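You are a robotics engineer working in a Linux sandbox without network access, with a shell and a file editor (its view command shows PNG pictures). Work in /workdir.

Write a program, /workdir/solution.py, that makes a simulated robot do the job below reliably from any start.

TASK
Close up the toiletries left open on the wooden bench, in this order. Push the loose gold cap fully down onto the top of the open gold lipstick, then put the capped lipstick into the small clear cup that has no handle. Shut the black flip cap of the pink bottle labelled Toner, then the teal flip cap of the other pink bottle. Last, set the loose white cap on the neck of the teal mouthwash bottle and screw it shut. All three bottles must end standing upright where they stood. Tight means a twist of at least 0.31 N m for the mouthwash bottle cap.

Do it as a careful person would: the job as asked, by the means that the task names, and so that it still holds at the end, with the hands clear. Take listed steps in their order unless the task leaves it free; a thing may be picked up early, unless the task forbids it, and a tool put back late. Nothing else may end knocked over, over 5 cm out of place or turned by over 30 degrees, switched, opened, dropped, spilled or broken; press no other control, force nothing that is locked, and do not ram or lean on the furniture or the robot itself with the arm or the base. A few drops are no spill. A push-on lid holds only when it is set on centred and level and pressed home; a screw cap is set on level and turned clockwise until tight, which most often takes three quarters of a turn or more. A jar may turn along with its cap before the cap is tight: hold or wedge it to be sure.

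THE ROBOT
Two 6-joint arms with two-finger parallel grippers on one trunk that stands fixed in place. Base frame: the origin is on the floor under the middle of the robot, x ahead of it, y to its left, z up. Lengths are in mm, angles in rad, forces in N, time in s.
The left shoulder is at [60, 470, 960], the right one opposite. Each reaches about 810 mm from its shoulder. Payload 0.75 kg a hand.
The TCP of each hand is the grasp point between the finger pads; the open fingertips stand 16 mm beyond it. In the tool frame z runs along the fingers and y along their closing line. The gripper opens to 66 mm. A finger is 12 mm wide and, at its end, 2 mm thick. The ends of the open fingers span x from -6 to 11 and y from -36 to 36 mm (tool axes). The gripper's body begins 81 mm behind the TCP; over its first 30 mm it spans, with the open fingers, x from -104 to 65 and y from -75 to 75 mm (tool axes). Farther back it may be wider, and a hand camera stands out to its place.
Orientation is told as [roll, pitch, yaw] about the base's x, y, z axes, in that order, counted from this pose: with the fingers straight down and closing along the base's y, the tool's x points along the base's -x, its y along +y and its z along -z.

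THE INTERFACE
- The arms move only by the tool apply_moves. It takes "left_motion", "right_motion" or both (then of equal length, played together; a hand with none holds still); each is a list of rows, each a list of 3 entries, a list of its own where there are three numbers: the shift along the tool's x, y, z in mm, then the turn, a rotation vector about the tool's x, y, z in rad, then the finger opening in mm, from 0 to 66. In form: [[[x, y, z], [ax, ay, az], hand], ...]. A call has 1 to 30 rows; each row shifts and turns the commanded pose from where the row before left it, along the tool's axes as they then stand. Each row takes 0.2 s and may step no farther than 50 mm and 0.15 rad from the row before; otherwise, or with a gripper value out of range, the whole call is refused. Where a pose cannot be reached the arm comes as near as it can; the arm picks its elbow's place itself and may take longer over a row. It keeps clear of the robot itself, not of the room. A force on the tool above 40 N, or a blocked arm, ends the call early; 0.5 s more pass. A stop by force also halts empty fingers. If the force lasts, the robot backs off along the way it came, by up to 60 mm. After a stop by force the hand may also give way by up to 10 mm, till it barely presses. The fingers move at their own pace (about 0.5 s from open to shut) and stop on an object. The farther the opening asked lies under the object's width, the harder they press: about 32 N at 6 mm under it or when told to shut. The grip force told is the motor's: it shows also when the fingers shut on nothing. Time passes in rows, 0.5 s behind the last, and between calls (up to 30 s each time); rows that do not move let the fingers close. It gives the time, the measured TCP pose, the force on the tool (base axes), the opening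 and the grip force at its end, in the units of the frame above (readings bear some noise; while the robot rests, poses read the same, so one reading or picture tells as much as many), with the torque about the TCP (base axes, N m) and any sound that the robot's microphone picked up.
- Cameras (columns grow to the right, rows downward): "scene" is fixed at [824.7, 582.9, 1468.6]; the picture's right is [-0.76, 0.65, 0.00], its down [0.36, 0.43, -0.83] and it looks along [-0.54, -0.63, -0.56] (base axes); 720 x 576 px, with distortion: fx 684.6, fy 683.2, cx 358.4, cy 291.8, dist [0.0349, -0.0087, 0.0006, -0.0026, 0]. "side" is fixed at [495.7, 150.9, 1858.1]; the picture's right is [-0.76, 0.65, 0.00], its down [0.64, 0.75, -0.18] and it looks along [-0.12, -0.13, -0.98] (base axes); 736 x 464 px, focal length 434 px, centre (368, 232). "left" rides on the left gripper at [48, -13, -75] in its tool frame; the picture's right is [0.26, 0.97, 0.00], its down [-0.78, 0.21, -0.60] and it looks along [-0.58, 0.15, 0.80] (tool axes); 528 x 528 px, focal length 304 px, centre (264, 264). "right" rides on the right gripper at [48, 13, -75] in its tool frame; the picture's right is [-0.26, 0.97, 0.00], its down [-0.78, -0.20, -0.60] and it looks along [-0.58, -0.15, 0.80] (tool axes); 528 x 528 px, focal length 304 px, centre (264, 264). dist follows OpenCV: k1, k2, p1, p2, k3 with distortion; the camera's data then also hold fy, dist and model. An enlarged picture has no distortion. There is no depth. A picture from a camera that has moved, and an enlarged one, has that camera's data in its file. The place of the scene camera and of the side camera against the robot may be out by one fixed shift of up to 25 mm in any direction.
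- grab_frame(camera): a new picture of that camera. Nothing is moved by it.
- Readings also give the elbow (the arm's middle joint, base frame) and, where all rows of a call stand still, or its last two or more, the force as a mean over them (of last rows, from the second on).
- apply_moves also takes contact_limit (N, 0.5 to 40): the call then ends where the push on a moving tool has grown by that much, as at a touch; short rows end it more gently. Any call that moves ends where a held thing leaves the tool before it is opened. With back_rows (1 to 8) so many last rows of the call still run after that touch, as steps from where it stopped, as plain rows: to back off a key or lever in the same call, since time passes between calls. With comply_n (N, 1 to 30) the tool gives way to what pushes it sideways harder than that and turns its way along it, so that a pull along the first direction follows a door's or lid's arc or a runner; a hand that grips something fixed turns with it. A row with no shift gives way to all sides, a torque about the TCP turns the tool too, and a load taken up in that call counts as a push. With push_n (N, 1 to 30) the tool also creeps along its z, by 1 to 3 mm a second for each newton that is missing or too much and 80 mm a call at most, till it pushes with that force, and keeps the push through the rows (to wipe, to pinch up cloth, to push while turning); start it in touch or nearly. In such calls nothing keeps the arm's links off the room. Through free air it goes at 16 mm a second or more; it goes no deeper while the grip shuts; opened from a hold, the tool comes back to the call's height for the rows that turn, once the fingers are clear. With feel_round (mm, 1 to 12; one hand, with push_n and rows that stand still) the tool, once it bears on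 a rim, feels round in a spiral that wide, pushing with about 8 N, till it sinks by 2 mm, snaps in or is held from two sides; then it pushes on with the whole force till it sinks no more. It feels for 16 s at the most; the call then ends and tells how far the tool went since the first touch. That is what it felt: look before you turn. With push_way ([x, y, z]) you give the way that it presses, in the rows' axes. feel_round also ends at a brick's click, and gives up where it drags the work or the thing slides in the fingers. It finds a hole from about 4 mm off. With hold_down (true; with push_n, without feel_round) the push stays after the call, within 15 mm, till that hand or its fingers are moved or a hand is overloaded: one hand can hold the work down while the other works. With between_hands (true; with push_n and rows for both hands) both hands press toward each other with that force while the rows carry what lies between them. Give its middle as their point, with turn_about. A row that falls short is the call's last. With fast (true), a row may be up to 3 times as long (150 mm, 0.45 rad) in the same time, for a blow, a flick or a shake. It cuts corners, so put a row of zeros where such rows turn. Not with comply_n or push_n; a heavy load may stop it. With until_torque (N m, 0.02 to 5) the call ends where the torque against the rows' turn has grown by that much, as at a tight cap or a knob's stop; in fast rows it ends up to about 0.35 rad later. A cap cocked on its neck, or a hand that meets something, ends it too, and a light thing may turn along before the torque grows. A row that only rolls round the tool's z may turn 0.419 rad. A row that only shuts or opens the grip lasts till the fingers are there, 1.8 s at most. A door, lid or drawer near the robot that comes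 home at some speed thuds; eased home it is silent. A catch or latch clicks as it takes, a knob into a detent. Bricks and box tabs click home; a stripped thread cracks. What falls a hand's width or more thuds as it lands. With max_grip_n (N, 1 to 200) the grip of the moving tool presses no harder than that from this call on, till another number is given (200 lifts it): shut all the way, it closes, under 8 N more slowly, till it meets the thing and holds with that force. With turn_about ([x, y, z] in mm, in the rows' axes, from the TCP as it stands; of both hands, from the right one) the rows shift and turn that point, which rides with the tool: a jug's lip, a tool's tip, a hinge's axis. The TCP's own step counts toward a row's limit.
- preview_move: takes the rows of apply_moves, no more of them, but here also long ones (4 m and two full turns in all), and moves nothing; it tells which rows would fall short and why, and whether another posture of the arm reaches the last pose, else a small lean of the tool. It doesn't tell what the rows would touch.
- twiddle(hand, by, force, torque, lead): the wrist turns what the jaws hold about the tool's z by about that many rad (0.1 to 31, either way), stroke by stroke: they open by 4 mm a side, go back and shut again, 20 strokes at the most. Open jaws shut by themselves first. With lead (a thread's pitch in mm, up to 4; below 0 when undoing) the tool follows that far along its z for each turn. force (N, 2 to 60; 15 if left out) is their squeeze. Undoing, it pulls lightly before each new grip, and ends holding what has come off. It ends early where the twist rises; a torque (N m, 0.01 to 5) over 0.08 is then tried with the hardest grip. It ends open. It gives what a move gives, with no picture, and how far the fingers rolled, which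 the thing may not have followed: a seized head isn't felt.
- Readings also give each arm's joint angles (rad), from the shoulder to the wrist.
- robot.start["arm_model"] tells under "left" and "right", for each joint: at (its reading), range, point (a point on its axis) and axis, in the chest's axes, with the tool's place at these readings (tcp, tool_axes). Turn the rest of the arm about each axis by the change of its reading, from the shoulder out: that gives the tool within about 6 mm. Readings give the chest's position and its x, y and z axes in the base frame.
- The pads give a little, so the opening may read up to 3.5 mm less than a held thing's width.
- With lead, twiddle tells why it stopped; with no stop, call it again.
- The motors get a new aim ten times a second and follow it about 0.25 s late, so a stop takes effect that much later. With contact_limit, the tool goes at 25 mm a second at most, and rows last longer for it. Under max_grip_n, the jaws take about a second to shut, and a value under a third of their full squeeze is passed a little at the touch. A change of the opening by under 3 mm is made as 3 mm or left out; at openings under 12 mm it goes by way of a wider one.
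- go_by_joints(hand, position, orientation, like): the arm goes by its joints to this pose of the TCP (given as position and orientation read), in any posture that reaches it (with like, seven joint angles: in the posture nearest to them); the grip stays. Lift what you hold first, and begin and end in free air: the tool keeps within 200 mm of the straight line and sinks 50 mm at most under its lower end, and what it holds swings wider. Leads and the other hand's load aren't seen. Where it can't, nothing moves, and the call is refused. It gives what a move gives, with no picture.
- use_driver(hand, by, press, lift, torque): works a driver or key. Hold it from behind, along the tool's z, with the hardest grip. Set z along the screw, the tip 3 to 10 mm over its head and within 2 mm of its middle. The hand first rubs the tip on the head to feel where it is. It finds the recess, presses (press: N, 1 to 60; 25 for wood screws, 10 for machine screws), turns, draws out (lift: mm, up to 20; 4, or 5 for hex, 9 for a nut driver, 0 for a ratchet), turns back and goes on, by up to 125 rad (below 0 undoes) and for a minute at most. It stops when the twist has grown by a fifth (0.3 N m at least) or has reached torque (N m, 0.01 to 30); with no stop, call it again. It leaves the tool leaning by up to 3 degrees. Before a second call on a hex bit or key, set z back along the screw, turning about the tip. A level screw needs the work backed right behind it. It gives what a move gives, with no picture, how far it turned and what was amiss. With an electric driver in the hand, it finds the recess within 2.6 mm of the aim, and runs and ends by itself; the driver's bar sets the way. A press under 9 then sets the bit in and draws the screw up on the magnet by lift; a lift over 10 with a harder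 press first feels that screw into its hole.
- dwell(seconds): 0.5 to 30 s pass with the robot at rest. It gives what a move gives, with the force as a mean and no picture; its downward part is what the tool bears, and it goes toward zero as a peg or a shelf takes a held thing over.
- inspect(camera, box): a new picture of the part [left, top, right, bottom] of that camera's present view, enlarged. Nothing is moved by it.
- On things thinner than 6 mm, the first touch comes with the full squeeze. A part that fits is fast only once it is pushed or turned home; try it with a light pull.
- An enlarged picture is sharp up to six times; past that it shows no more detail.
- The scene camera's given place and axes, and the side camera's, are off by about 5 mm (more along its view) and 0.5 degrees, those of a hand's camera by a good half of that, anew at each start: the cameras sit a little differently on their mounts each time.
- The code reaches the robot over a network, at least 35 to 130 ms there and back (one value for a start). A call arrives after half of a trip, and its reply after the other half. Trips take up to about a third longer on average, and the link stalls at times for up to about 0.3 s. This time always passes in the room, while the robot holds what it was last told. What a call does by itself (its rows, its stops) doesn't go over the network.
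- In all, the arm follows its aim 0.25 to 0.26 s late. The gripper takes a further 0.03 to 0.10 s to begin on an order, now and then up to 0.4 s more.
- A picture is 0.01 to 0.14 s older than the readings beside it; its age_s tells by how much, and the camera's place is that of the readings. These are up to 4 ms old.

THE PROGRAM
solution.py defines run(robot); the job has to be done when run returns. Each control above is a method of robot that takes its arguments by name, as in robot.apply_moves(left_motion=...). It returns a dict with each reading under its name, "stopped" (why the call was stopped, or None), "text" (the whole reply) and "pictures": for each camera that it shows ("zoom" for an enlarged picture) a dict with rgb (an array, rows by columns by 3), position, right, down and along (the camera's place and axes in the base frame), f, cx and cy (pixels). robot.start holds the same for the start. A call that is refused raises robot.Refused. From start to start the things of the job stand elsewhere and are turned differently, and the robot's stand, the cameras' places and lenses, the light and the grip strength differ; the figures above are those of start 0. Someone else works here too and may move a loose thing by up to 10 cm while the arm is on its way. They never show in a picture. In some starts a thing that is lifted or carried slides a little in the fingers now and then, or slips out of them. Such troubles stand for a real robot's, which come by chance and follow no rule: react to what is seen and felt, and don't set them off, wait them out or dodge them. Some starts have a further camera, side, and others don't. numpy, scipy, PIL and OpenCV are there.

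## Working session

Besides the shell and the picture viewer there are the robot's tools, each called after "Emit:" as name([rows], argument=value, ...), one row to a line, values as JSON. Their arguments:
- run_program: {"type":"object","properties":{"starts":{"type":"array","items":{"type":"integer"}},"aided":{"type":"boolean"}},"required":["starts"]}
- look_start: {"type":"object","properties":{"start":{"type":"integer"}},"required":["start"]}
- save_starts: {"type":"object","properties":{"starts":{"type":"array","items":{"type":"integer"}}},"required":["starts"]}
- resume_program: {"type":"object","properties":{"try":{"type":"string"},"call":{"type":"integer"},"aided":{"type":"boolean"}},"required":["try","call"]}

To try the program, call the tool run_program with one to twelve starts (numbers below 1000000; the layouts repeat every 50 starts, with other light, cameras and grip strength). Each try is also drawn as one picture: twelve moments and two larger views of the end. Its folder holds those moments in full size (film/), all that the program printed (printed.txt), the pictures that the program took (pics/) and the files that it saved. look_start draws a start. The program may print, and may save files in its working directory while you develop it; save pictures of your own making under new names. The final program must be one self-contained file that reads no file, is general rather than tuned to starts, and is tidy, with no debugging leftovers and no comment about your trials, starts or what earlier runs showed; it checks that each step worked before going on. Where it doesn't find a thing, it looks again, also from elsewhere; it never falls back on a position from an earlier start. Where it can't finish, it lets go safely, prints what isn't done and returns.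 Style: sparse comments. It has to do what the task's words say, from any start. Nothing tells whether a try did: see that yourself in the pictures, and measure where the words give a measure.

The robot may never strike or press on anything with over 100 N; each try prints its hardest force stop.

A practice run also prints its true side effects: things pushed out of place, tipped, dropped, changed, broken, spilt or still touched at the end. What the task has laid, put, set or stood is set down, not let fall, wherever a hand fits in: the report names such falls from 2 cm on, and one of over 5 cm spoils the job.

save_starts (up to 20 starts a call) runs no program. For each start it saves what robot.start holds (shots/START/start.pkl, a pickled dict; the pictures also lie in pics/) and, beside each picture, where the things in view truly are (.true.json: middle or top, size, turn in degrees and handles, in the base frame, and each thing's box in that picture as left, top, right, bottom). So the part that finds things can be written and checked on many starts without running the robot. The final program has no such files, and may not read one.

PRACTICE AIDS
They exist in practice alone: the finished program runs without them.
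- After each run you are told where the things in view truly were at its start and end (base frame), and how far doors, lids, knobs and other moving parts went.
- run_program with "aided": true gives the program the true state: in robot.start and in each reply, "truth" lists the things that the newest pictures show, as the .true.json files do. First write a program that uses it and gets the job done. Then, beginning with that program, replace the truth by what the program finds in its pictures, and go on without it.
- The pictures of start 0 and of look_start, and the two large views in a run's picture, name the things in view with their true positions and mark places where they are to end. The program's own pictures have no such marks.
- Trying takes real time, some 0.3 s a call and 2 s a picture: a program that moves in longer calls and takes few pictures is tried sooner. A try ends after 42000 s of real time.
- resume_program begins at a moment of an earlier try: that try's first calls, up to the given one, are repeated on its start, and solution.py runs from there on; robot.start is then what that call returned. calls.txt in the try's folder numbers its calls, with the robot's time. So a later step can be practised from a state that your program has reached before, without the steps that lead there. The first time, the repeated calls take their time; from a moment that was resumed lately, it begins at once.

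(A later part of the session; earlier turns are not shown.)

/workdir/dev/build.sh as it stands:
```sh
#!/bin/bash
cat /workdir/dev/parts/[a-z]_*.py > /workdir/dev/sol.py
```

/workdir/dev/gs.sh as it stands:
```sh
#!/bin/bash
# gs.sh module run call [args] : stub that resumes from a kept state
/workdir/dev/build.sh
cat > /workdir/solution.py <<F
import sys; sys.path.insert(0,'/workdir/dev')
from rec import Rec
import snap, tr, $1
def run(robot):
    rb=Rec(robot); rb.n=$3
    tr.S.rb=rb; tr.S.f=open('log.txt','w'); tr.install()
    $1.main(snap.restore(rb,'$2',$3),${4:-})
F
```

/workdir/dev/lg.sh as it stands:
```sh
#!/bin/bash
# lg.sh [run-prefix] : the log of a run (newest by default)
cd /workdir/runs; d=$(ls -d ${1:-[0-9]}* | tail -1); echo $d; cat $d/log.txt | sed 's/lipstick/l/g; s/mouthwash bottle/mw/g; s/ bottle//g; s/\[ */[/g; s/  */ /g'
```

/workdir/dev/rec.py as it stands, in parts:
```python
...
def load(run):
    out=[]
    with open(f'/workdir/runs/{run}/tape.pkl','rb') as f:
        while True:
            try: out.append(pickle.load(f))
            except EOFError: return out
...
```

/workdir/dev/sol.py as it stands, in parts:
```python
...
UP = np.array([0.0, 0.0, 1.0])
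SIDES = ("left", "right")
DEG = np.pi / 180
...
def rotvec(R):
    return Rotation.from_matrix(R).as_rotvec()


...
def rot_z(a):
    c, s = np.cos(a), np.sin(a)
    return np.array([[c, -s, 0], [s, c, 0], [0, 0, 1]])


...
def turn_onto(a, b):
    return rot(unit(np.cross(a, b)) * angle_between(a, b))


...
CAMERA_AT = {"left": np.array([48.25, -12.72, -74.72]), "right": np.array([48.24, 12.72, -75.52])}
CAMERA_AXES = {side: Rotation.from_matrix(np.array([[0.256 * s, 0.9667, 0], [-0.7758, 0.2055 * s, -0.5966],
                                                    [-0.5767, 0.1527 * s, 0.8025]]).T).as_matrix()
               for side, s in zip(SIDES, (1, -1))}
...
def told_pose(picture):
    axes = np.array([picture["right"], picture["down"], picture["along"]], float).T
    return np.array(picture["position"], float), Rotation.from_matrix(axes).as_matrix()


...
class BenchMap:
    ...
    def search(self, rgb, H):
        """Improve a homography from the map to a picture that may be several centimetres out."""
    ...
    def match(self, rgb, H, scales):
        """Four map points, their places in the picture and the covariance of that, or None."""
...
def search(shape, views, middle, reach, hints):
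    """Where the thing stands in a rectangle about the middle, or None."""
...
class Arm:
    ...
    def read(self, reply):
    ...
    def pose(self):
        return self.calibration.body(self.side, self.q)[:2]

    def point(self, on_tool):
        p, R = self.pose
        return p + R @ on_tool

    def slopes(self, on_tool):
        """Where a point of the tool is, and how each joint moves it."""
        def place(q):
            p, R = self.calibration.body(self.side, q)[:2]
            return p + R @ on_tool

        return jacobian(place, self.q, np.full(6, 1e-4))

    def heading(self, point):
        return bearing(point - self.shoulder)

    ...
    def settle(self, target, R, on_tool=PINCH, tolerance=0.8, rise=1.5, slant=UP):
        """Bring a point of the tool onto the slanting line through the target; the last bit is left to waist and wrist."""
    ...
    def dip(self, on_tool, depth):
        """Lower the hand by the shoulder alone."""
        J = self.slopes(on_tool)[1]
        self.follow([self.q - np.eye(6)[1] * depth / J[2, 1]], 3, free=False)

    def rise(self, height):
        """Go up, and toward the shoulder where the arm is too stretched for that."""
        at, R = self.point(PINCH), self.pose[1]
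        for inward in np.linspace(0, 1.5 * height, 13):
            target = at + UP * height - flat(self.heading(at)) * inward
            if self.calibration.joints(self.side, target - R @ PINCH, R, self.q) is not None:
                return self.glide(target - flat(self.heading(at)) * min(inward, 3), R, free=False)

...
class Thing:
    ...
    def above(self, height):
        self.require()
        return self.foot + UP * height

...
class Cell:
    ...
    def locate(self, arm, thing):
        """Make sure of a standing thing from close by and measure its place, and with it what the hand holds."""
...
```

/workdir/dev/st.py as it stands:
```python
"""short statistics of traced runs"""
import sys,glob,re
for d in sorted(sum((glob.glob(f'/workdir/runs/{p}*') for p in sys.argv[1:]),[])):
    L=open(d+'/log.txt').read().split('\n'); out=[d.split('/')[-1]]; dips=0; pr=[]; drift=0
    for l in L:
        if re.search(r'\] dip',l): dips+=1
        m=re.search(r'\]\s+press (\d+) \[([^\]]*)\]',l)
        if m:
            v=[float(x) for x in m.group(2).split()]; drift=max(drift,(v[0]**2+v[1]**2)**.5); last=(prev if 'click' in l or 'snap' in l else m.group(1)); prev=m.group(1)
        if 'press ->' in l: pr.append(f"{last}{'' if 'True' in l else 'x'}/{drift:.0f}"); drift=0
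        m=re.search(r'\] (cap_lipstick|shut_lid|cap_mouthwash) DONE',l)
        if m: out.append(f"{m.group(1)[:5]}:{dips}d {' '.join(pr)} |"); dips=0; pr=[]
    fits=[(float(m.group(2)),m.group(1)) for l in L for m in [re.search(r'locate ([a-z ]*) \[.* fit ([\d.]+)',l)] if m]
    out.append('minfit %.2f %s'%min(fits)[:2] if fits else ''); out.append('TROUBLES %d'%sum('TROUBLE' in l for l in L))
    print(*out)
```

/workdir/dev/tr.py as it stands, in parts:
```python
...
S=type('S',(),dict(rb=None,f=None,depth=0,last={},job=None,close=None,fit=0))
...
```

```bash
cd /workdir/dev; ls ../runs | tail -30; ./lg.sh 036_start450011 | awk '/shut_lid DONE/{n++} n>=2' | cut -c1-260 | head -120
```

```text
028_start35
029_start35
030_start35
031_start35
032_start36
033_start26
033_start31
033_start33
033_start35
033_start36
033_start37
033_start38
033_start39
034_start39
035_start1000
035_start2001
035_start3002
035_start4003
035_start5004
035_start6005
035_start7006
035_start8007
036_start12309
036_start20265
036_start333312
036_start450011
036_start5563
036_start77710
036_start8007
036_start91208
[153 313] shut_lid DONE ========== 
[154 319] travel r to [310.1 -469.9 290. ] miss [-1.3 0.2 3. ] ang 0.4 
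[156 324] travel r to [375.2 -238.4 76.8] miss [-2. -0. 0.7] ang 0.3 
[158 324] locate mw cap [376.2 -239.1] moved [1. -0.7] err [-3.8 0.9 0.3] fit 0.87 seen True 
[159 330] settle r to [376.2 -239.1 29.8] miss [1.2 -1.8 1.5] ang 0.8 
[161 330] locate mw cap [376.3 -240. ] moved [0. -0.9] err [-3.7 0. 0.2] fit 0.86 seen True 
[162 335] glide r to [376.3 -240. 12.9] miss [0.4 1.4 0.8] ang 0.4 
[167 344] settle r to [376.3 -240. 9.9] miss [0.5 -0.6 0.5] ang 0.3 
[168 345] grasp mw cap op 28.1 at [8.9 -0. 19.7] lean 0.54 
[169 347] rise 25 op 28.1 T: mw b cap [378 -241 881]
[170 352] travel r to [436. 4.4 209.7] miss [-0.3 1.3 -2.8] ang 0.5 T: mw b cap [438 3 1066] t1; bangle [620 460 853]
[172 352] locate mw [437.4 4.8] moved [1.4 0.4] err [-2.6 0.8 0.1] fit 0.82 seen True | held at [10.2 -0.2 17.7] lean -30.9 side 0.6 err [-2.3 1.4 0. ] 
[178 366] settle r to [437.4 4.8 188. ] miss [-0.3 -0.5 -0.6] ang 0.1 T: mw b cap [442 5 1045] t1
[180 366] locate mw [437.3 4.6] moved [-0.1 -0.2] err [-2.7 0.6 0.1] fit 0.78 seen True | held at [10.2 -0.3 17.7] lean -31.1 side 1.0 err [-3. 0.4 0. ] 
[181 370] glide r to [437. 4.2 173. ] miss [-0.8 0.5 -2.8] ang 0.2 T: mw b cap [440 5 1028]
[190 385] settle r to [437. 4.2 172. ] miss [-0.3 0.1 0.1] ang 0.1 T: mw b cap [440 5 1030]
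[191 388] dip 13.1 at [437. 4.7 168. ] T: mw b cap [441 6 1026] t1
[192 390] rise 10 op 28.1 T: mw b cap [439 5 1035] t1
[194 393] settle r to [437.3 4.6 188. ] miss [0.5 -0.3 -0.2] ang 0.2 T: mw b cap [442 5 1046] t1
[196 393] locate mw [437.3 4.6] moved [-0. -0.] err [-2.7 0.6 0.1] fit 0.75 seen True | held at [10.2 -0.3 17.7] lean -31.2 side 1.1 err [-3.2 1.1 -0.1] 
[197 397] glide r to [437. 4.2 173. ] miss [-0.9 -0.4 0. ] ang 0.2 T: mw b cap [441 4 1031] t1
[199 401] settle r to [437. 4.2 172. ] miss [0.1 0.1 1.4] ang 0.2 
[200 403] dip 14.4 at [438.1 4.8 168.1] T: mw b cap [442 6 1026] t1
[201 405] rise 10 op 28.1 T: mw b cap [441 6 1035] t1
[203 409] settle r to [437.3 4.6 188. ] miss [-0.2 -0.3 1.3] ang 0.4 T: mw b cap [441 5 1047] t1
[205 409] locate mw [437.4 4.6] moved [0.1 0. ] err [-2.6 0.6 0.1] fit 0.76 seen True | held at [10.2 -0.2 17.8] lean -31.4 side 1.0 err [-2.4 0.6 -0.2] 
[206 414] glide r to [437.5 4.8 173. ] miss [-0.4 -0.4 0.2] ang 0.1 T: mw b cap [442 5 1031] t1
[210 421] settle r to [437.5 4.8 172. ] miss [-0. 0.2 1.6] ang 0.1 
[211 423] dip 14.6 at [438.9 5.7 167.9] T: mw b cap [443 6 1026] t1
[212 425] rise 10 op 28.1 T: mw b cap [443 6 1037] t1
[214 429] settle r to [437.4 4.6 188. ] miss [0.4 -0.4 0.6] ang 0.1 T: mw b cap [442 5 1047] t1
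[216 429] locate mw [437.3 4.9] moved [-0.1 0.2] err [-2.7 0.9 0.1] fit 0.76 seen True | held at [10.2 -0.2 17.7] lean -31.4 side 1.1 err [-3. 1.1 -0.3] 
[217 433] glide r to [436.6 3.9 173. ] miss [-0.7 -1. 1.2] ang 0.2 T: mw b cap [441 4 1032] t1
[219 437] settle r to [436.6 3.9 172. ] miss [0.1 0.2 -0.9] ang 0.3 T: mw b cap [440 5 1029] t1
[220 439] dip 12.1 at [437.6 5.9 168. ] T: mw b cap [441 7 1026] t1
[221 441] rise 10 op 28.1 T: mw b cap [441 6 1036] t1
[224 446] settle r to [437.3 4.9 188. ] miss [0.8 0. 0.8] ang 0.3 T: mw b cap [441 6 1047] t1
[226 446] locate mw [437.2 4.8] moved [-0.1 -0.1] err [-2.8 0.8 0.1] fit 0.75 seen True | held at [10. -0.2 18. ] lean -31.3 side 0.8 err [-2.1 1.1 -0.7] 
[227 451] glide r to [437.4 4. 173. ] miss [1.1 -0.4 -1.2] ang 0.3 T: mw b cap [442 5 1030] t1
[229 454] settle r to [437.4 4. 172. ] miss [0.3 -0.2 -0.7] ang 0.4 
[230 457] dip 12.3 at [437.9 3.7 167.5] T: mw b cap [442 4 1026] t1
[231 458] rise 10 op 28.1 T: mw b cap [441 4 1035] t1
[234 464] settle r to [437.2 4.8 188. ] miss [0.1 0.5 -0.9] ang 0.2 T: mw b cap [441 6 1045] t1
[236 464] locate mw [437.4 4.8] moved [0.2 0. ] err [-2.6 0.8 0.1] fit 0.77 seen True | held at [10.2 -0.2 17.7] lean -31.4 side 0.8 err [-3.1 1.2 0. ] 
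[237 468] glide r to [436.6 4.7 173. ] miss [-0.5 0.4 0. ] ang 0.1 T: mw b cap [440 5 1031] t1
[239 472] settle r to [436.6 4.7 172. ] miss [0.3 -0.1 -0.5] ang 0.2 T: mw b cap [441 5 1029] t1
[240 475] dip 12.5 at [437.5 5.3 168.1] T: mw b cap [441 6 1026] t1
[241 476] rise 10 op 28.1 T: mw b cap [441 6 1036] t1
[242 478] settle r to [437.4 4.8 188. ] miss [0.4 0.5 0.3] ang 0.3 T: mw b cap [441 6 1046] t1
[244 478] locate mw [437.4 4.5] moved [-0. -0.3] err [-2.6 0.5 0.1] fit 0.75 seen True | held at [10.1 -0.2 17.9] lean -31.5 side 1.1 err [-2.5 0.7 0. ] 
[245 483] glide r to [437.9 5.1 173. ] miss [0.4 -0.1 -3.3] ang 0.2 T: mw b cap [442 6 1028] t1
[245 483] settle r to [437.9 5.1 172. ] miss [0.4 -0.1 -2.3] ang 0.2 
[246 486] dip 10.7 at [438.5 5.6 168.1] T: mw b cap [442 6 1026] t1
[247 487] rise 10 op 28.1 T: mw b cap [442 7 1036] t1
[250 492] settle r to [437.4 4.5 188. ] miss [0.3 -0.2 0.2] ang 0.1 T: mw b cap [442 5 1046] t1
[252 492] locate mw [437.4 4.8] moved [0. 0.3] err [-2.6 0.8 0. ] fit 0.76 seen True | held at [10. -0.3 17.9] lean -31.3 side 1.1 err [-2. 1.1 -0. ] 
[253 497] glide r to [436.3 3.4 173. ] miss [0.2 0.3 1.2] ang 0.1 T: mw b cap [440 4 1032] t1
[255 500] settle r to [436.3 3.4 172. ] miss [-0.4 -0.3 2.7] ang 0.2 
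[256 503] dip 15.7 at [437.8 3.6 167.9] T: mw b cap [442 4 1026] t1
[257 505] rise 10 op 28.1 T: mw b cap [441 4 1036] t1
[263 515] settle r to [437.4 4.8 188. ] miss [-0. 0.2 0.7] ang 0.2 T: mw b cap [441 5 1047] t1
[265 515] locate mw [437.2 4.7] moved [-0.2 -0. ] err [-2.8 0.7 -0. ] fit 0.75 seen True | held at [10.2 -0.3 17.6] lean -31.3 side 1.1 err [-2.6 1.2 0. ] 
[266 521] glide r to [437.8 4.5 173. ] miss [0.3 0.1 -1.7] ang 0.2 T: mw b cap [442 5 1029] t1
[266 521] settle r to [437.8 4.5 172. ] miss [0.3 0.1 -0.7] ang 0.2 
[267 524] dip 12.3 at [439.3 6.1 168.9] T: mw b cap [443 7 1026] t1
[268 525] rise 10 op 28.1 T: mw b cap [442 7 1037] t1
[269 528] settle r to [437.2 4.7 188. ] miss [0.2 -0. 0.7] ang 0.2 T: mw b cap [441 6 1046] t1
[271 528] locate mw [437.3 4.8] moved [0.1 0.1] err [-2.7 0.8 0. ] fit 0.75 seen True | held at [10. -0.2 17.9] lean -30.8 side 0.8 err [-3.2 0.6 -0. ] 
[272 533] glide r to [436.1 4.3 173. ] miss [-1.4 0.7 0.4] ang 0.3 T: mw b cap [438 4 1031] t1
[280 546] settle r to [436.1 4.3 172. ] miss [-0.1 0.1 1.6] ang 0.3 T: mw b cap [440 5 1032] t1
[281 548] dip 14.6 at [436.4 4.9 168.5] T: mw b cap [440 5 1026] t1
[282 550] rise 10 op 28.1 T: mw b cap [439 5 1038] t1
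[283 552] settle r to [437.3 4.8 188. ] miss [-0.1 0.3 -0.6] ang 0.2 T: mw b cap [441 5 1045] t1
[285 552] locate mw [437.3 4.6] moved [-0. -0.2] err [-2.7 0.6 -0. ] fit 0.78 seen True | held at [10.3 -0.3 17.5] lean -31.2 side 1.0 err [-3.4 0.7 -0.2] 
[286 557] glide r to [437. 5.1 173. ] miss [-0.6 -1.3 -0.5] ang 0.3 T: mw b cap [442 5 1030]
[294 570] settle r to [437. 5.1 172. ] miss [0. 0.1 2.2] ang 0.4 T: mw b cap [441 6 1032]
[295 573] dip 15.2 at [436.9 5.2 168.4] T: mw b cap [441 6 1026] t1
[296 574] rise 10 op 28.1 T: mw b cap [440 6 1037] t1
[298 578] settle r to [437.3 4.6 188. ] miss [-0. 0.1 -0.7] ang 0.0 T: mw b cap [441 5 1045] t1
[300 578] locate mw [437.6 4.7] moved [0.3 0.1] err [-2.4 0.7 -0. ] fit 0.78 seen True | held at [10.2 -0.3 17.7] lean -31.2 side 0.9 err [-2.8 1. -0.3] 
[301 583] glide r to [437.3 3.4 173. ] miss [0. 0.8 0.2] ang 0.1 T: mw b cap [441 4 1031] t1
[302 585] settle r to [437.3 3.4 172. ] miss [-0.1 0.3 1.6] ang 0.1 
[303 588] dip 14.6 at [437.9 4.4 168. ] T: mw b cap [442 5 1026] t1
[304 589] rise 10 op 28.1 T: mw b cap [441 5 1038] t1
[306 593] settle r to [437.6 4.7 188. ] miss [0.3 0.2 1.2] ang 0.1 T: mw b cap [442 6 1047] t1
[308 593] locate mw [437.5 4.7] moved [-0.1 -0. ] err [-2.5 0.7 -0. ] fit 0.75 seen True | held at [10.1 -0.2 17.8] lean -31.2 side 0.8 err [-2.9 0.4 0.2] 
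[309 597] glide r to [438.4 5.8 173. ] miss [0.2 0.9 0.8] ang 0.0 T: mw b cap [442 7 1032] t1
[319 614] settle r to [438.4 5.8 172. ] miss [-0.2 -0.8 0.8] ang 0.1 
[320 616] dip 13.8 at [439.5 4.8 167.7] T: mw b cap [443 5 1026] t1
[321 618] rise 10 op 28.1 T: mw b cap [443 6 1036] t1
[328 630] settle r to [437.5 4.7 188. ] miss [0.1 -0.7 0.1] ang 0.2 T: mw b cap [442 5 1046] t1
[330 630] locate mw [437.4 4.7] moved [-0.1 0. ] err [-2.6 0.7 -0. ] fit 0.75 seen True | held at [10.2 -0.3 17.6] lean -31.7 side 1.0 err [-2.9 0.4 0.1] 
[331 635] glide r to [435.8 2.8 173. ] miss [0.2 -0.9 -2.4] ang 0.1 T: mw b cap [441 3 1029] t1
[339 648] settle r to [435.8 2.8 172. ] miss [-0. 0.1 1.3] ang 0.2 T: mw b cap [440 4 1031] t1
[340 651] dip 14.3 at [437.3 3.2 158.7] T: mw b cap [441 4 1017]
[340 651] press 2 [0. 0. 0.2] F [-2.2 -3. -3.3] op 28.1 [] 
[341 652] press 4 [-0.9 0.4 0.1] F [-7.8 -9.1 2.7] op 28.1 [] 
[343 654] press -> False [-1.5 0.5 0.1] 
[345 656] release op 45.1 
[346 659] rise 30 op 45.1 
[348 659] locate mw cap [437.1 4.2] moved [1.2 1.8] err [-2.9 0.2 -0.6] fit 0.86 seen True 
[348 659] cap_mouthwash DONE ========== 
[349 666] travel r to [310.1 -469.9 290. ] miss [4.4 0.3 1.7] ang 0.2 T: bangle [620 385 853]
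[349 666] plan_hold right [array([437.1, 4.2, 849.9]), array([397.1, 84.2, 849.9])] 
[353 675] travel r to [437.1 4.2 90. ] miss [0.5 2.8 -1.7] ang 0.3 
[355 675] locate mw [436.6 2.6] moved [-0.5 -1.6] err [-3.4 -1.4 -0.1] fit 0.56 seen False 
[358 682] settle r to [436.6 2.6 90. ] miss [-0.5 0.6 -0.6] ang 0.4 
[359 685] glide r to [436.6 2.6 90. ] miss [1.1 1.2 1.2] ang 0.3 
[360 686] grasp mw op 56.8 at [92.2 -0. 24.9] lean 1.35 T: mw b cap [439 5 1017]
[361 688] glide r to [435.2 3.8 10. ] miss [4.8 0.9 5.5] ang 1.2 T: mw b [441 7 950] t1; mw b cap [439 6 1032] t1
[362 690] glide r to [435.2 3.8 10. ] miss [1.7 1. 2. ] ang 0.7 T: mw b [439 6 946] t1; mw b cap [438 5 1029] t1
[363 692] glide r to [435.2 3.8 10. ] miss [0.8 1.3 1.1] ang 0.4 T: mw b cap [439 5 1027]
[364 693] glide r to [435.2 3.8 10. ] miss [-0.1 1.6 -0.1] ang 0.3 T: mw b [439 5 944]
[365 698] glide r to [397.1 84.2 10. ] miss [1. 1.6 -3.6] ang 0.3 T: mw b [400 87 941] t1; mw b cap [399 88 1023] t1
[366 700] settle r to [397.1 84.2 7. ] miss [0.2 -0.4 -1.3] ang 0.5 T: mw b [402 85 940] t1; mw b cap [401 86 1022] t1
[367 702] glide r to [397.1 84.2 0. ] miss [0.6 1.1 -0.3] ang 0.3 T: mw b [400 86 934]; mw b cap [399 86 1017]
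[368 703] carry DONE ========== 
[370 709] travel l to [396.5 85.5 194.3] miss [2.4 -0.3 -7.6] ang 0.6 
[372 709] locate mw cap [397.5 88.2] moved [1. 2.6] err [-1.5 1.2 -0.5] fit 0.86 seen True 
[373 713] glide l to [397.5 88.2 167.5] miss [-0. -2.1 3.2] ang 0.3 
```

```bash
cd /workdir/dev; python3 st.py 033 035 036 | cut -c1-200; cat rec.py; python3 - <<'E'
import pickle,glob
print(glob.glob('/workdir/runs/036_start450011/*')[:12])
E
```

```text
033_start26 cap_l:1d 11/3 | shut_:1d 13/3 | shut_:1d 15/1 | cap_m:1d 4x/0 | minfit 0.51 mouthwash bottle TROUBLES 0
033_start31 cap_l:1d 5/2 | shut_:1d 3/1 | shut_:1d 5/1 | cap_m:1d 4x/2 | minfit 0.44 rinsing cup TROUBLES 6
033_start33 cap_l:1d 9/0 | shut_:1d 9/2 | shut_:1d 7/2 | cap_m:1d 4x/0 | minfit 0.57 mouthwash bottle TROUBLES 0
033_start35 cap_l:1d 7/2 | shut_:1d 9/2 | shut_:1d 9/2 | cap_m:1d 4x/0 | minfit 0.53 mouthwash bottle TROUBLES 0
033_start36 cap_l:1d 3/1 | shut_:1d 5/1 | shut_:1d 11/1 | cap_m:1d 4x/0 | minfit 0.58 mouthwash bottle TROUBLES 0
033_start37 cap_l:1d 3/0 | shut_:1d 11/4 | shut_:1d 7/1 | cap_m:1d 4x/1 | minfit 0.54 mouthwash bottle TROUBLES 0
033_start38 cap_l:1d 7/1 | shut_:1d 15/3 | shut_:1d 7/1 | cap_m:1d 4x/0 | minfit 0.52 mouthwash bottle TROUBLES 0
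033_start39 cap_l:1d 5/0 | shut_:1d 13/3 | shut_:1d 5/3 | cap_m:1d 4x/0 | minfit 0.44 mouthwash bottle TROUBLES 0
035_start1000 cap_l:1d 9/1 | shut_:1d 9/3 | shut_:1d 7/1 | cap_m:1d 4x/0 | minfit 0.55 mouthwash bottle TROUBLES 6
035_start2001 cap_l:2d 4x/0 5/2 | shut_:1d 11/4 | shut_:1d 13/2 | cap_m:1d 4x/0 | minfit 0.55 mouthwash bottle TROUBLES 2
035_start3002 cap_l:1d 11/1 | shut_:1d 3/2 | shut_:1d 7/1 | cap_m:1d 4x/0 | minfit 0.50 mouthwash bottle TROUBLES 6
035_start4003 cap_l:1d 13/1 | shut_:1d 5/2 | shut_:1d 9/1 | cap_m:1d 4x/0 | minfit 0.50 mouthwash bottle TROUBLES 7
035_start5004 cap_l:1d 7/1 | shut_:1d 5/2 | shut_:1d 3/1 | cap_m:1d 4x/0 | minfit 0.55 mouthwash bottle TROUBLES 6
035_start6005 cap_l:2d 4x/0 9/2 | shut_:1d 3/1 | shut_:1d 15/2 | cap_m:2d 4x/1 | minfit 0.44 mouthwash bottle TROUBLES 2
035_start7006 cap_l:1d 5/2 | shut_:1d 3/1 | shut_:1d 13/1 | cap_m:3d 4x/0 | minfit 0.46 mouthwash bottle TROUBLES 6
035_start8007 cap_l:1d 7/1 | shut_:1d 5/2 | shut_:1d 15/2 | minfit 0.62 rinsing cup TROUBLES 11
036_start12309 cap_l:1d 7/1 | shut_:1d 5/3 | shut_:1d 7/1 | cap_m:4d 4x/0 | minfit 0.54 mouthwash bottle TROUBLES 0
036_start20265 cap_l:1d 9/1 | shut_:1d 7/2 | shut_:1d 15/2 | cap_m:1d 4x/0 | minfit 0.54 mouthwash bottle TROUBLES 0
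036_start333312 cap_l:1d 9/2 | shut_:1d 9/3 | shut_:1d 7/2 | cap_m:1d 4x/0 | minfit 0.55 mouthwash bottle TROUBLES 0
036_start450011 cap_l:1d 5/1 | shut_:1d 5/2 | shut_:1d 9/1 | cap_m:14d 4x/1 | minfit 0.56 mouthwash bottle TROUBLES 0
036_start5563 cap_l:1d 3/1 | shut_:1d 9/3 | shut_:1d 13/1 | cap_m:1d 4x/0 | minfit 0.62 mouthwash bottle TROUBLES 0
036_start77710 cap_l:1d 5/1 | shut_:1d 3/2 | shut_:1d 7/1 | cap_m:1d 4x/0 | minfit 0.58 mouthwash bottle TROUBLES 0
036_start8007 cap_l:1d 3/0 | shut_:1d 5/1 | shut_:1d 17/2 | cap_m:1d 4x/0 | minfit 0.58 mouthwash bottle TROUBLES 0
036_start91208 cap_l:1d 9/2 | shut_:1d 11/4 | shut_:1d 13/4 | cap_m:1d 4x/1 | minfit 0.57 mouthwash bottle TROUBLES 0
"""dev harness: record replies, replay them, continue live"""
import pickle, cv2, numpy as np, os, traceback, time
class EndOfTape(BaseException): pass
def pack(r):
    r=dict(r)
    r['pictures']={k:dict(v,rgb=cv2.imencode('.png',v['rgb'])[1]) for k,v in r.get('pictures',{}).items()}
    return r
def unpack(r):
    r=dict(r)
    r['pictures']={k:dict(v,rgb=cv2.imdecode(v['rgb'],1)) for k,v in r.get('pictures',{}).items()}
    return r
def load(run):
    out=[]
    with open(f'/workdir/runs/{run}/tape.pkl','rb') as f:
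        while True:
            try: out.append(pickle.load(f))
            except EOFError: return out
def key(r): return [r.get(k) for k in ('left_position','right_position','left_joint angles','right_joint angles')]
def auto(robot,tape=None,upto=None):
    """resumed: check the tape against the robot's state"""
    if robot.start.get('time_s',0)==0: return Rec(robot)
    T=load(tape); last=[r for _,_,r in T[:upto+1] if 'left_position' in r][-1]
    if 'left_position' in robot.start:
        d=max(abs(np.array(a)-b).max() for a,b in zip(key(last),key(robot.start)))
        assert d<1.5,('tape does not match',d)
    return Rec(robot,tape,upto)
class Rec:
    def __init__(s,robot=None,tape=None,upto=None,strict=True):
        s.robot=robot; s.n=0; s.tape=load(tape) if tape else None; s.upto=(len(s.tape)-1 if upto is None else upto) if tape else 0
        s.start=unpack(s.tape[0][2]) if tape else robot.start; s.truth={}; s.strict=strict; s.t=0
        s.Refused=robot.Refused if robot else type('Refused',(Exception,),{})
        s.f=open('tape.pkl','wb') if robot else None
        s.note('start',{},s.start)
    def note(s,name,kw,r):
        for t in r.get('truth',[]) or []: s.truth[t['name']]=t
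        s.t=r.get('time_s',s.t)
        if s.f: pickle.dump((name,kw,pack(r)),s.f); s.f.flush()
    def __getattr__(s,name):
        def call(**kw):
            s.n+=1
            if s.n<=s.upto:
                nm,_,r=s.tape[s.n]
                if nm!=name: print('tape mismatch at',s.n,nm,name); raise EndOfTape()
                r=unpack(r)
            elif s.robot is None: raise EndOfTape()
            else: r=getattr(s.robot,name)(**kw)
            s.note(name,kw,r)
            if r.get('stopped'): print(f'   [{s.n}] stopped:',r['stopped'])
            return r
        return call
['/workdir/runs/036_start450011/L372.jpg', '/workdir/runs/036_start450011/L271.jpg', '/workdir/runs/036_start450011/log.txt', '/workdir/runs/036_start450011/film', '/workdir/runs/036_start450011/L055.jpg', '/workdir/runs/036_start450011/L111.jpg', '/workdir/runs/036_start450011/L065.jpg', '/workdir/runs/036_start450011/calls.txt', '/workdir/runs/036_start450011/L205.jpg', '/workdir/runs/036_start450011/solution.py', '/workdir/runs/036_start450011/L355.jpg', '/workdir/runs/036_start450011/tape.pkl']
```

```bash
cd /workdir/dev; python3 - <<'E'
import re,glob,numpy as np
from rec import load
for d in sorted(glob.glob('/workdir/runs/03[356]*')):
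    L=open(d+'/log.txt').read().split('\n'); run=d.split('/')[-1]
    T=load(run); tr={}; TT=[]
    for nm,kw,r in T:
        for t in r.get('truth',[]) or []: tr[t['name']]=t
        TT.append(dict(tr))
    on=False; bel=None; lean=None
    for i,l in enumerate(L):
        if 'grasp mouthwash bottle cap' in l: on=True; lean=l.split('lean')[1][:5]
        if 'cap_mouthwash' in l: on=False
        if not on: continue
        m=re.search(r'locate mouthwash bottle \[([^\]]*)\]',l)
        if m: bel=np.array(m.group(1).split(),float); hl=l.split('held at')[1][:50] if 'held at' in l else ''
        m=re.match(r'\[(\d+) \d+\] settle (\w) to \[([^\]]*)\] miss \[([^\]]*)\]',l)
        if m: ns=int(m.group(1)); side=m.group(2); miss=m.group(4)
        m=re.match(r'\[(\d+) \d+\] dip \S+ at \[([^\]]*)\]',l)
        if m:
            n=int(m.group(1)); at=np.array(m.group(2).split(),float)
            h=np.arctan2(bel[1]-(470 if side=='l' else -470),bel[0]-60); Rz=np.array([[np.cos(h),np.sin(h)],[-np.sin(h),np.cos(h)]])
            f=lambda n:np.array(TT[n]['mouthwash bottle cap']['centre'],float)-np.array(TT[n]['mouthwash bottle']['centre'])
            print(run[4:],side,'lean',lean,'reach %.0f'%np.hypot(bel[1]-(470 if side=='l' else -470),bel[0]-60),'OK  ' if at[2]<164 else 'fail','bel',(Rz@(at[:2]-bel)).round(1),at[2],'true before',(Rz@f(ns)[:2]).round(1),f(ns)[2],'after',(Rz@f(n)[:2]).round(1),f(n)[2])
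print(TT[-1]['mouthwash bottle cap'])
E
```

```text
start26 r lean  0.12 reach 502 OK   bel [0.3 0.3] 159.7 true before [0. 0.] 96.0 after [-0.9  0.5] 84.0
start31 r lean  0.54 reach 592 OK   bel [-0.1  0.2] 159.6 true before [0. 0.] 97.0 after [ 1.8 -0.9] 83.0
start33 r lean  0.30 reach 529 OK   bel [1.6 0.6] 159.2 true before [0. 0.] 95.0 after [ 1.4 -0.1] 83.0
start35 r lean  0.48 reach 556 OK   bel [0.9 0.4] 158.6 true before [0. 0.] 98.0 after [ 0.8 -0.7] 82.0
start36 r lean  0.25 reach 522 OK   bel [1.1 0.2] 158.5 true before [-0.7  0.7] 96.0 after [1.4 0. ] 83.0
start37 r lean  0.60 reach 617 OK   bel [ 0.8 -0.6] 158.2 true before [0. 0.] 96.0 after [ 0.8 -0.6] 83.0
start38 r lean  0.35 reach 554 OK   bel [0.8 0.1] 158.0 true before [0. 0.] 96.0 after [ 1.4 -0. ] 83.0
start39 r lean  0.18 reach 485 OK   bel [ 0.8 -0.4] 160.5 true before [-1.4 -0.2] 99.0 after [ 0.8 -0.6] 85.0
start1000 r lean  0.36 reach 448 OK   bel [ 0.6 -0.1] 160.0 true before [0. 0.] 96.0 after [0. 0.] 84.0
start2001 r lean  0.48 reach 580 OK   bel [-0.4 -0.1] 158.1 true before [-1.4  0.2] 98.0 after [ 0.6 -0.8] 83.0
start3002 r lean  0.60 reach 622 OK   bel [0.7 0.2] 158.7 true before [0. 0.] 98.0 after [ 0.1 -1.4] 82.0
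start4003 r lean  0.24 reach 527 OK   bel [0.9 0.1] 158.2 true before [0. 0.] 96.0 after [ 2.2 -0.2] 83.0
start5004 r lean  0.30 reach 540 OK   bel [ 1.5 -0.2] 159.0 true before [-0.6  0.8] 97.0 after [ 0.6 -0.8] 83.0
start6005 r lean  0.42 reach 568 fail bel [0.3 1.2] 167.1 true before [-0.7  0.7] 96.0 after [-0.1  1.4] 92.0
start6005 r lean  0.42 reach 568 OK   bel [-0.6 -0.2] 160.2 true before [-0.7 -0.7] 97.0 after [-0.7 -0.7] 85.0
start7006 r lean  0.18 reach 520 fail bel [0.6 0.4] 168.9 true before [-0.9  0.5] 95.0 after [-0.3  1.4] 92.0
start7006 r lean  0.18 reach 520 fail bel [0.2 0.1] 169.2 true before [-0.9  0.5] 96.0 after [-0.9  0.5] 92.0
start7006 r lean  0.18 reach 520 OK   bel [2.2 0.4] 159.3 true before [-0.9  0.5] 97.0 after [ 0.9 -0.5] 83.0
start12309 r lean  0.54 reach 597 fail bel [ 0.3 -0.6] 167.7 true before [-0.7 -0.7] 94.0 after [ 0.7 -0.7] 92.0
start12309 r lean  0.54 reach 598 fail bel [ 1.4 -0.4] 168.3 true before [ 0.7 -0.7] 99.0 after [ 2.1 -0.7] 92.0
start12309 r lean  0.54 reach 597 fail bel [ 2.3 -0.2] 167.9 true before [ 1.4 -0. ] 95.0 after [ 2.8 -0. ] 92.0
start12309 r lean  0.54 reach 597 OK   bel [ 0.8 -0.2] 159.7 true before [0. 0.] 95.0 after [0. 0.] 84.0
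start20265 r lean  0.49 reach 587 OK   bel [0.4 0.1] 159.3 true before [0. 0.] 98.0 after [ 0.9 -0.5] 83.0
start333312 r lean  0.18 reach 506 OK   bel [ 1.1 -0.1] 160.0 true before [0. 0.] 97.0 after [0. 0.] 83.0
start450011 r lean  0.54 reach 606 fail bel [-0.1  0.3] 168.0 true before [0.8 0.6] 96.0 after [2.2 0.5] 92.0
start450011 r lean  0.54 reach 606 fail bel [ 0.7 -0.5] 168.1 true before [ 1.4 -0.2] 97.0 after [ 2.8 -0.3] 92.0
start450011 r lean  0.54 reach 606 fail bel [ 1.8 -0.5] 167.9 true before [ 1.4 -0.2] 98.0 after [ 3.4 -1.1] 92.0
start450011 r lean  0.54 reach 607 fail bel [1.  0.4] 168.0 true before [0.8 0.6] 95.0 after [3.  1.1] 92.0
start450011 r lean  0.54 reach 606 fail bel [-0.4 -1.2] 167.5 true before [ 0.6 -0.8] 96.0 after [ 1.2 -1.6] 92.0
start450011 r lean  0.54 reach 607 fail bel [0.5 0.2] 168.1 true before [ 1.4 -0.2] 95.0 after [2.2 0.5] 92.0
start450011 r lean  0.54 reach 606 fail bel [ 1.5 -0.2] 168.1 true before [ 2.8 -0.3] 94.0 after [ 2.8 -0.3] 92.0
start450011 r lean  0.54 reach 607 fail bel [-0.7 -1.1] 167.9 true before [0. 0.] 99.0 after [-0.2 -1.4] 92.0
start450011 r lean  0.54 reach 606 fail bel [ 2.4 -0.8] 168.9 true before [ 2.  -0.9] 95.0 after [ 2.8 -0.3] 92.0
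start450011 r lean  0.54 reach 606 fail bel [-0.5  0.8] 168.5 true before [0.8 0.6] 98.0 after [0.8 0.6] 92.0
start450011 r lean  0.54 reach 606 fail bel [0.2 0.7] 168.4 true before [2.2 0.5] 98.0 after [2.2 0.5] 92.0
start450011 r lean  0.54 reach 607 fail bel [-0.  -0.4] 168.0 true before [ 0.6 -0.8] 98.0 after [ 2.  -0.9] 92.0
start450011 r lean  0.54 reach 607 fail bel [ 1.3 -1.5] 167.7 true before [ 3.4 -1.1] 97.0 after [ 2.6 -1.7] 92.0
start450011 r lean  0.54 reach 606 OK   bel [-1.2 -0.9] 158.7 true before [0. 0.] 97.0 after [ 0.6 -0.8] 83.0
start5563 r lean  0.36 reach 554 OK   bel [ 1.2 -0.3] 158.9 true before [0. 0.] 97.0 after [ 0.8 -0.6] 83.0
start77710 r lean  0.54 reach 498 OK   bel [ 0.6 -0.2] 158.7 true before [0. 0.] 98.0 after [ 0.7 -0.7] 83.0
start8007 r lean  0.12 reach 496 OK   bel [-0.4 -0.5] 162.0 true before [-0.7 -0.8] 97.0 after [0. 0.] 86.0
start91208 r lean  0.24 reach 535 OK   bel [-0.1 -0.4] 158.5 true before [-1.4 -0.2] 96.0 after [1.4 0.2] 83.0
{'name': 'mouthwash bottle cap', 'centre': [484.0, -149.0, 1014.0], 'size': [29.0, 29.0, 16.0], 'yaw': -139.0, 'tilt': 0, 'foot_top_z': [1006.0, 1022.0]}
```

```bash
cd /workdir/dev; ./build.sh; diff <(cat parts_v5/[a-z]_*.py) sol.py && time python3 snap.py 036_start450011 172
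cat > s3.py <<'E'
from tr import *
def main(job,outs):
    cell=job.cell; arm=cell.arms[1]; cap=arm.held; base=job.mouthwash; R=arm.pose[1]; top=168
    H=rot_z(arm.heading(base.foot))
    def say(tag):
        b=H.T@(arm.point(cap.at)-base.above(top))
        try: cell.locate(arm,base)
        except Trouble as e: print(e)
        T=S.rb.truth
        print(tag,'bel',b,'seen',H.T@(arm.point(cap.at)-base.above(top)),'true',H.T@(np.array(T['mouthwash bottle cap']['centre'])-T['mouthwash bottle']['centre']-[0,0,92]),'fit %.2f'%S.fit,'foot',base.foot,'at',cap.at)
    for out in outs:
        R=turn_onto(R@cap.axes[:,2],UP)@R
        for gap in (20,12,7):
            arm.settle(base.above(top+gap),R,cap.at); say(gap)
        swing=arm.slopes(cap.at)[1][:,1]
        start=base.above(top)+4*swing/swing[2]+H@[out,0,0]
        arm.settle(start,R,cap.at,tolerance=0.35,rise=2.7,slant=swing/swing[2]); say('start')
        arm.dip(cap.at,(arm.point(cap.at)-base.above(top-9))[2]); say('landed')
        arm.rise(14)
E
./gs.sh s3 036_start450011 172 "[0,0,1,-1]"
```

```text
real	1m26.460s
user	1m45.342s
sys	0m0.828s
```

Emit:
resume_program(try="036_start450011", call=172, aided=true)

```text
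start 450011: the program ran to its end; ended at 509 s after 103 calls; force stops 0; side effects: mouthwash/cap is still touched; picture: runs/037_start450011/film.png
truly, at the start (base frame, mm): lipstick middle [361.0, 4.0, 884.0], turned -48.0 degrees; rinsing cup middle [390.0, 279.0, 898.0], turned 91.0 degrees; toner bottle lid middle [563.0, -20.0, 1009.0], turned to 100.0 degrees (shut 0.0, open 150.0); cleanser bottle lid middle [496.0, -250.0, 1016.0], turned to 100.0 degrees (shut 0.0, open 150.0); mouthwash bottle middle [440.0, 4.0, 934.0], turned -75.0 degrees; lipstick cap middle [420.0, 170.0, 873.0], turned 90.0 degrees; mouthwash bottle cap middle [380.0, -240.0, 858.0], turned 90.0 degrees; toner bottle middle [540.0, -20.0, 921.0], turned -90.0 degrees; cleanser bottle middle [520.0, -250.0, 924.0], turned 90.0 degrees; bath thermometer power button middle [585.0, 122.0, 865.0], slid to -0.0 (shut 0.0, open 2.0); bath thermometer middle [585.0, 40.0, 857.0], turned -90.0 degrees
truly, at the end (base frame, mm): lipstick middle [397.0, 275.0, 889.0], turned -44.0 degrees; rinsing cup middle [390.0, 279.0, 898.0], turned 91.0 degrees; toner bottle lid middle [539.0, -20.0, 995.0], turned to -0.0 degrees (shut 0.0, open 150.0); cleanser bottle lid middle [521.0, -250.0, 1002.0], turned to -0.0 degrees (shut 0.0, open 150.0); mouthwash bottle middle [440.0, 4.0, 934.0], turned -75.0 degrees; mouthwash bottle cap middle [443.0, 6.0, 1038.0], turned 105.0 degrees; toner bottle middle [540.0, -20.0, 921.0], turned -90.0 degrees; bath thermometer middle [585.0, 40.0, 857.0], turned -90.0 degrees; bath thermometer power button middle [585.0, 122.0, 865.0], slid to -0.0 (shut 0.0, open 2.0); cleanser bottle middle [520.0, -250.0, 924.0], turned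 90.0 degrees; nail buffer middle [610.0, -160.0, 861.0], turned 82.0 degrees; lipstick cap middle [397.0, 275.0, 906.0], turned 88.0 degrees; wax pot middle [640.0, 255.0, 890.0], turned -180.0 degrees; comb middle [690.0, -180.0, 852.0], turned 93.0 degrees; label printer print button middle [817.0, -5.0, 918.0], slid to -0.0 (shut 0.0, open 2.0); wax heater dial middle [759.0, 220.0, 886.0], turned to 0.0 degrees (shut 0.0, open 140.0)
truly, parts that move: toner bottle lid turns from 0 (shut) to 150 (open) degrees: 100 at the start, -0 to 100 on the way, -0 at the end; cleanser bottle lid turns from 0 (shut) to 150 (open) degrees: 100 at the start, -0 to 100 on the way, -0 at the end; bath thermometer power button slides from 0 (shut) to 2 (open) mm: -0 at the start, -0 to -0 on the way, -0 at the end; wax heater dial turns from 0 (shut) to 140 (open) degrees: 0 at the start, 0 to 0 on the way, 0 at the end; label printer print button slides from 0 (shut) to 2 (open) mm: -0 at the start, -0 to -0 on the way, -0 at the end; steriliser box start button slides from 0 (shut) to 2 (open) mm: -0 at the start, -0 to -0 on the way, -0 at the end; brush washer power button slides from 0 (shut) to 2 (open) mm: -0 at the start, -0 to -0 on the way, -0 at the end; steriliser box lid turns from 0 (shut) to 105 (open) degrees: -0 at the start, -0 to -0 on the way, -0 at the end
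20 bel [-0.2  0.5 19.5] seen [ 2.2  0.8 19.7] true [ 2.2  0.5 20. ] fit 0.79 foot [437.4   4.7 850.1] at [10.2 -0.2 17.8]
12 bel [ 0.2 -0.3 13.5] seen [ 2.  -0.5 13.3] true [ 2.  -0.9 14. ] fit 0.78 foot [437.2   4.6 850.1] at [10.2 -0.2 17.7]
7 bel [0.  0.5 7.1] seen [1.7 0.5 6.6] true [0.8 0.6 7. ] fit 0.77 foot [437.1   4.8 850.2] at [10.1 -0.3 17.9]
start bel [-0.7 -0.1  4. ] seen [ 1.1 -0.   3.6] true [ 1.4 -0.2  4. ] fit 0.77 foot [437.3   4.4 850.1] at [10.2 -0.2 17.8]
landed bel [-0.1 -0.4  0.1] seen [ 2.  -0.1 -0.4] true [ 2.  -0.9  0. ] fit 0.82 foot [437.5   5.1 850.1] at [10.1 -0.1 17.9]
20 bel [ 0.4 -0.  19.5] seen [ 2.6 -0.5 19.3] true [ 2.8 -0.3 20. ] fit 0.77 foot [437.3   4.7 850.1] at [10.3 -0.2 17.6]
12 bel [ 0.4  0.6 12.9] seen [ 2.   0.7 12.8] true [ 2.2  0.5 13. ] fit 0.77 foot [437.4   4.8 850.1] at [10.3 -0.2 17.6]
7 bel [-0.2 -0.3  7.1] seen [ 2.5 -0.5  6.8] true [ 2.  -0.9  7. ] fit 0.76 foot [437.3   4.4 850.1] at [10.  -0.2 18. ]
start bel [-0.2 -0.   4.2] seen [1.4 0.  4. ] true [ 1.4 -0.2  4. ] fit 0.73 foot [437.4   4.6 850.1] at [10.  -0.2 18. ]
landed bel [ 0.2 -0.5 -0.2] seen [ 1.5 -0.5 -0.2] true [ 2.  -0.9  0. ] fit 0.82 foot [437.4   4.7 850.1] at [10.2 -0.2 17.7]
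20 bel [-0.3 -0.5 21. ] seen [ 1.3 -0.7 21.1] true [ 2.  -0.9 21. ] fit 0.75 foot [437.5   4.6 850.1] at [10.3 -0.3 17.5]
12 bel [-0.3  0.2 12.5] seen [ 1.5  0.1 12. ] true [ 1.4 -0.2 12. ] fit 0.78 foot [437.6   4.7 850. ] at [10.4 -0.2 17.6]
7 bel [0.1 0.7 7.2] seen [2.3 0.2 7. ] true [2.2 0.5 7. ] fit 0.76 foot [437.3   4.6 850.1] at [10.3 -0.3 17.6]
start bel [ 0.7 -0.8  4.6] seen [ 2.7 -0.6  4.6] true [ 2.8 -0.3  5. ] fit 0.76 foot [437.5   4.8 850.1] at [10.1 -0.2 17.9]
landed bel [ 3.2 -0.   0.3] seen [ 4.5  0.2 -0.1] true [5.  0.1 0. ] fit 0.78 foot [437.9   4.8 850. ] at [10.1 -0.2 17.9]
20 bel [-0.3 -0.2 21.4] seen [ 1.6 -0.8 21.5] true [ 2.  -0.9 22. ] fit 0.74 foot [437.5   4.8 850. ] at [10.2 -0.3 17.7]
12 bel [-0.3 -0.7 11.4] seen [ 1.6 -0.6 11.5] true [ 2.  -0.9 12. ] fit 0.77 foot [437.3   4.6 850. ] at [10.3 -0.2 17.7]
7 bel [-0.3  0.6  6.6] seen [1.7 0.7 6.8] true [2.2 0.5 7. ] fit 0.76 foot [437.5   4.6 850. ] at [10.3 -0.2 17.7]
start bel [-1.3 -0.1  4.9] seen [ 0.9 -0.1  4.9] true [ 0.6 -0.8  5. ] fit 0.75 foot [437.4   4.7 850. ] at [10.  -0.2 18. ]
landed bel [ 0.9 -0.4 -0. ] seen [ 1.8 -0.3  0.1] true [ 2.  -0.9  0. ] fit 0.81 foot [437.5   4.4 850. ] at [10.2 -0.2 17.7]
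```

```bash
cd /workdir/dev; python3 - <<'E'
import pickle,glob,numpy as np
from sol import *
np.set_printoptions(precision=2,suppress=True,linewidth=200)
for d in sorted(glob.glob('/workdir/runs/03[356]*')):
    with open(d+'/tape.pkl','rb') as f: s=pickle.load(f)[2]
    out=[]
    for side in SIDES:
        R=Rotation.from_euler("xyz", s[side+"_orientation"]).as_matrix()*[-1,1,-1]
        p,C=told_pose(s['pictures'][side])
        out+= [(p-s[side+'_position'])@R-CAMERA_AT[side], rotvec(CAMERA_AXES[side].T@R.T@C)/DEG, s['pictures'][side]['f']]
    print(d[-12:],*out)
E
```

```text
/033_start26 [ 0.34 -0.08  0.13] [-0.05 -0.01  0.05] 303.6 [ 0.26  0.35 -0.04] [-0.08 -0.03  0.09] 303.6
/033_start31 [-0.2  -0.03 -0.07] [ 0.02  0.01 -0.07] 303.6 [ 0.06  0.14 -0.34] [ 0.07 -0.03 -0.01] 303.6
/033_start33 [ 0.25 -0.03 -0.07] [ 0.02 -0.06  0.01] 303.6 [-0.44  0.35  0.17] [ 0.08 -0.15  0.03] 303.6
/033_start35 [ 0.2  -0.23 -0.27] [-0.06 -0.    0.06] 303.6 [ 0.16 -0.03 -0.2 ] [-0.05 -0.03  0.08] 303.6
/033_start36 [-0.08  0.27  0.03] [-0.04  0.14  0.02] 303.6 [ 0.11 -0.   -0.16] [ 0.04  0.09 -0.01] 303.6
/033_start37 [-0.08 -0.14  0.23] [-0.09  0.03  0.12] 303.6 [ 0.41 -0.2   0.05] [-0.03  0.03  0.13] 303.6
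/033_start38 [-0.08 -0.33 -0.07] [0.01 0.12 0.01] 303.6 [ 0.11  0.29 -0.36] [ 0.01  0.01 -0.01] 303.6
/033_start39 [0.02 0.17 0.13] [-0.05  0.03 -0.09] 303.6 [-0.01 -0.2  -0.05] [ 0.06  0.11 -0.07] 303.6
35_start1000 [ 0.25 -0.38 -0.15] [-0.08 -0.01  0.  ] 303.6 [ 0.01 -0.   -0.06] [-0.05  0.07  0.06] 303.6
35_start2001 [ 0.15 -0.23  0.12] [0.01 0.07 0.02] 303.6 [-0.01 -0.1   0.04] [ 0.04 -0.01  0.02] 303.6
35_start3002 [-0.4  -0.06 -0.04] [-0.02 -0.1   0.05] 303.6 [ 0.37 -0.   -0.31] [-0.03 -0.11  0.05] 303.6
35_start4003 [0.14 0.41 0.18] [-0.02  0.01  0.03] 303.6 [-0.54 -0.25  0.06] [-0.   -0.04  0.05] 303.6
35_start5004 [ 0.32 -0.23 -0.17] [ 0.05  0.14 -0.03] 303.6 [-0.41  0.25 -0.03] [ 0.09  0.02 -0.04] 303.6
35_start6005 [ 0.3   0.22 -0.19] [0.01 0.01 0.01] 303.6 [-0.09 -0.    0.04] [-0.03 -0.02  0.  ] 303.6
35_start7006 [-0.08 -0.    0.09] [-0.03  0.02 -0.05] 303.6 [0.56 0.05 0.31] [-0.03  0.03  0.04] 303.6
35_start8007 [ 0.3  -0.23 -0.27] [ 0.11  0.09 -0.05] 303.6 [-0.04 -0.25  0.01] [ 0.05 -0.03  0.01] 303.6
6_start12309 [ 0.23 -0.29 -0.05] [ 0.   -0.09  0.05] 303.6 [-0.04  0.1  -0.05] [ 0.05 -0.08  0.04] 303.6
6_start20265 [ 0.04 -0.43  0.32] [-0.09  0.09 -0.13] 303.6 [-0.01  0.28  0.05] [-0.04  0.03 -0.18] 303.6
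_start333312 [0.1  0.14 0.02] [ 0.01 -0.01 -0.01] 303.6 [-0.34 -0.15  0.06] [0.   0.02 0.04] 303.6
_start450011 [ 0.04 -0.28  0.19] [0.08 0.08 0.08] 303.6 [-0.95  0.05  1.  ] [0.12 0.02 0.17] 303.6
36_start5563 [-0.1   0.1   0.03] [-0.01  0.09  0.03] 303.6 [ 0.19  0.1  -0.01] [ 0.05  0.02 -0.  ] 303.6
6_start77710 [-0.08  0.34 -0.08] [ 0.03 -0.02 -0.07] 303.6 [-0.21 -0.05  0.02] [-0.03  0.05  0.02] 303.6
36_start8007 [ 0.3  -0.23 -0.27] [ 0.11  0.09 -0.05] 303.6 [-0.04 -0.25  0.01] [ 0.05 -0.03  0.01] 303.6
6_start91208 [ 0.37 -0.31  0.04] [-0.12 -0.07  0.09] 303.6 [-0.24  0.05 -0.04] [-0.07 -0.04  0.12] 303.6
```

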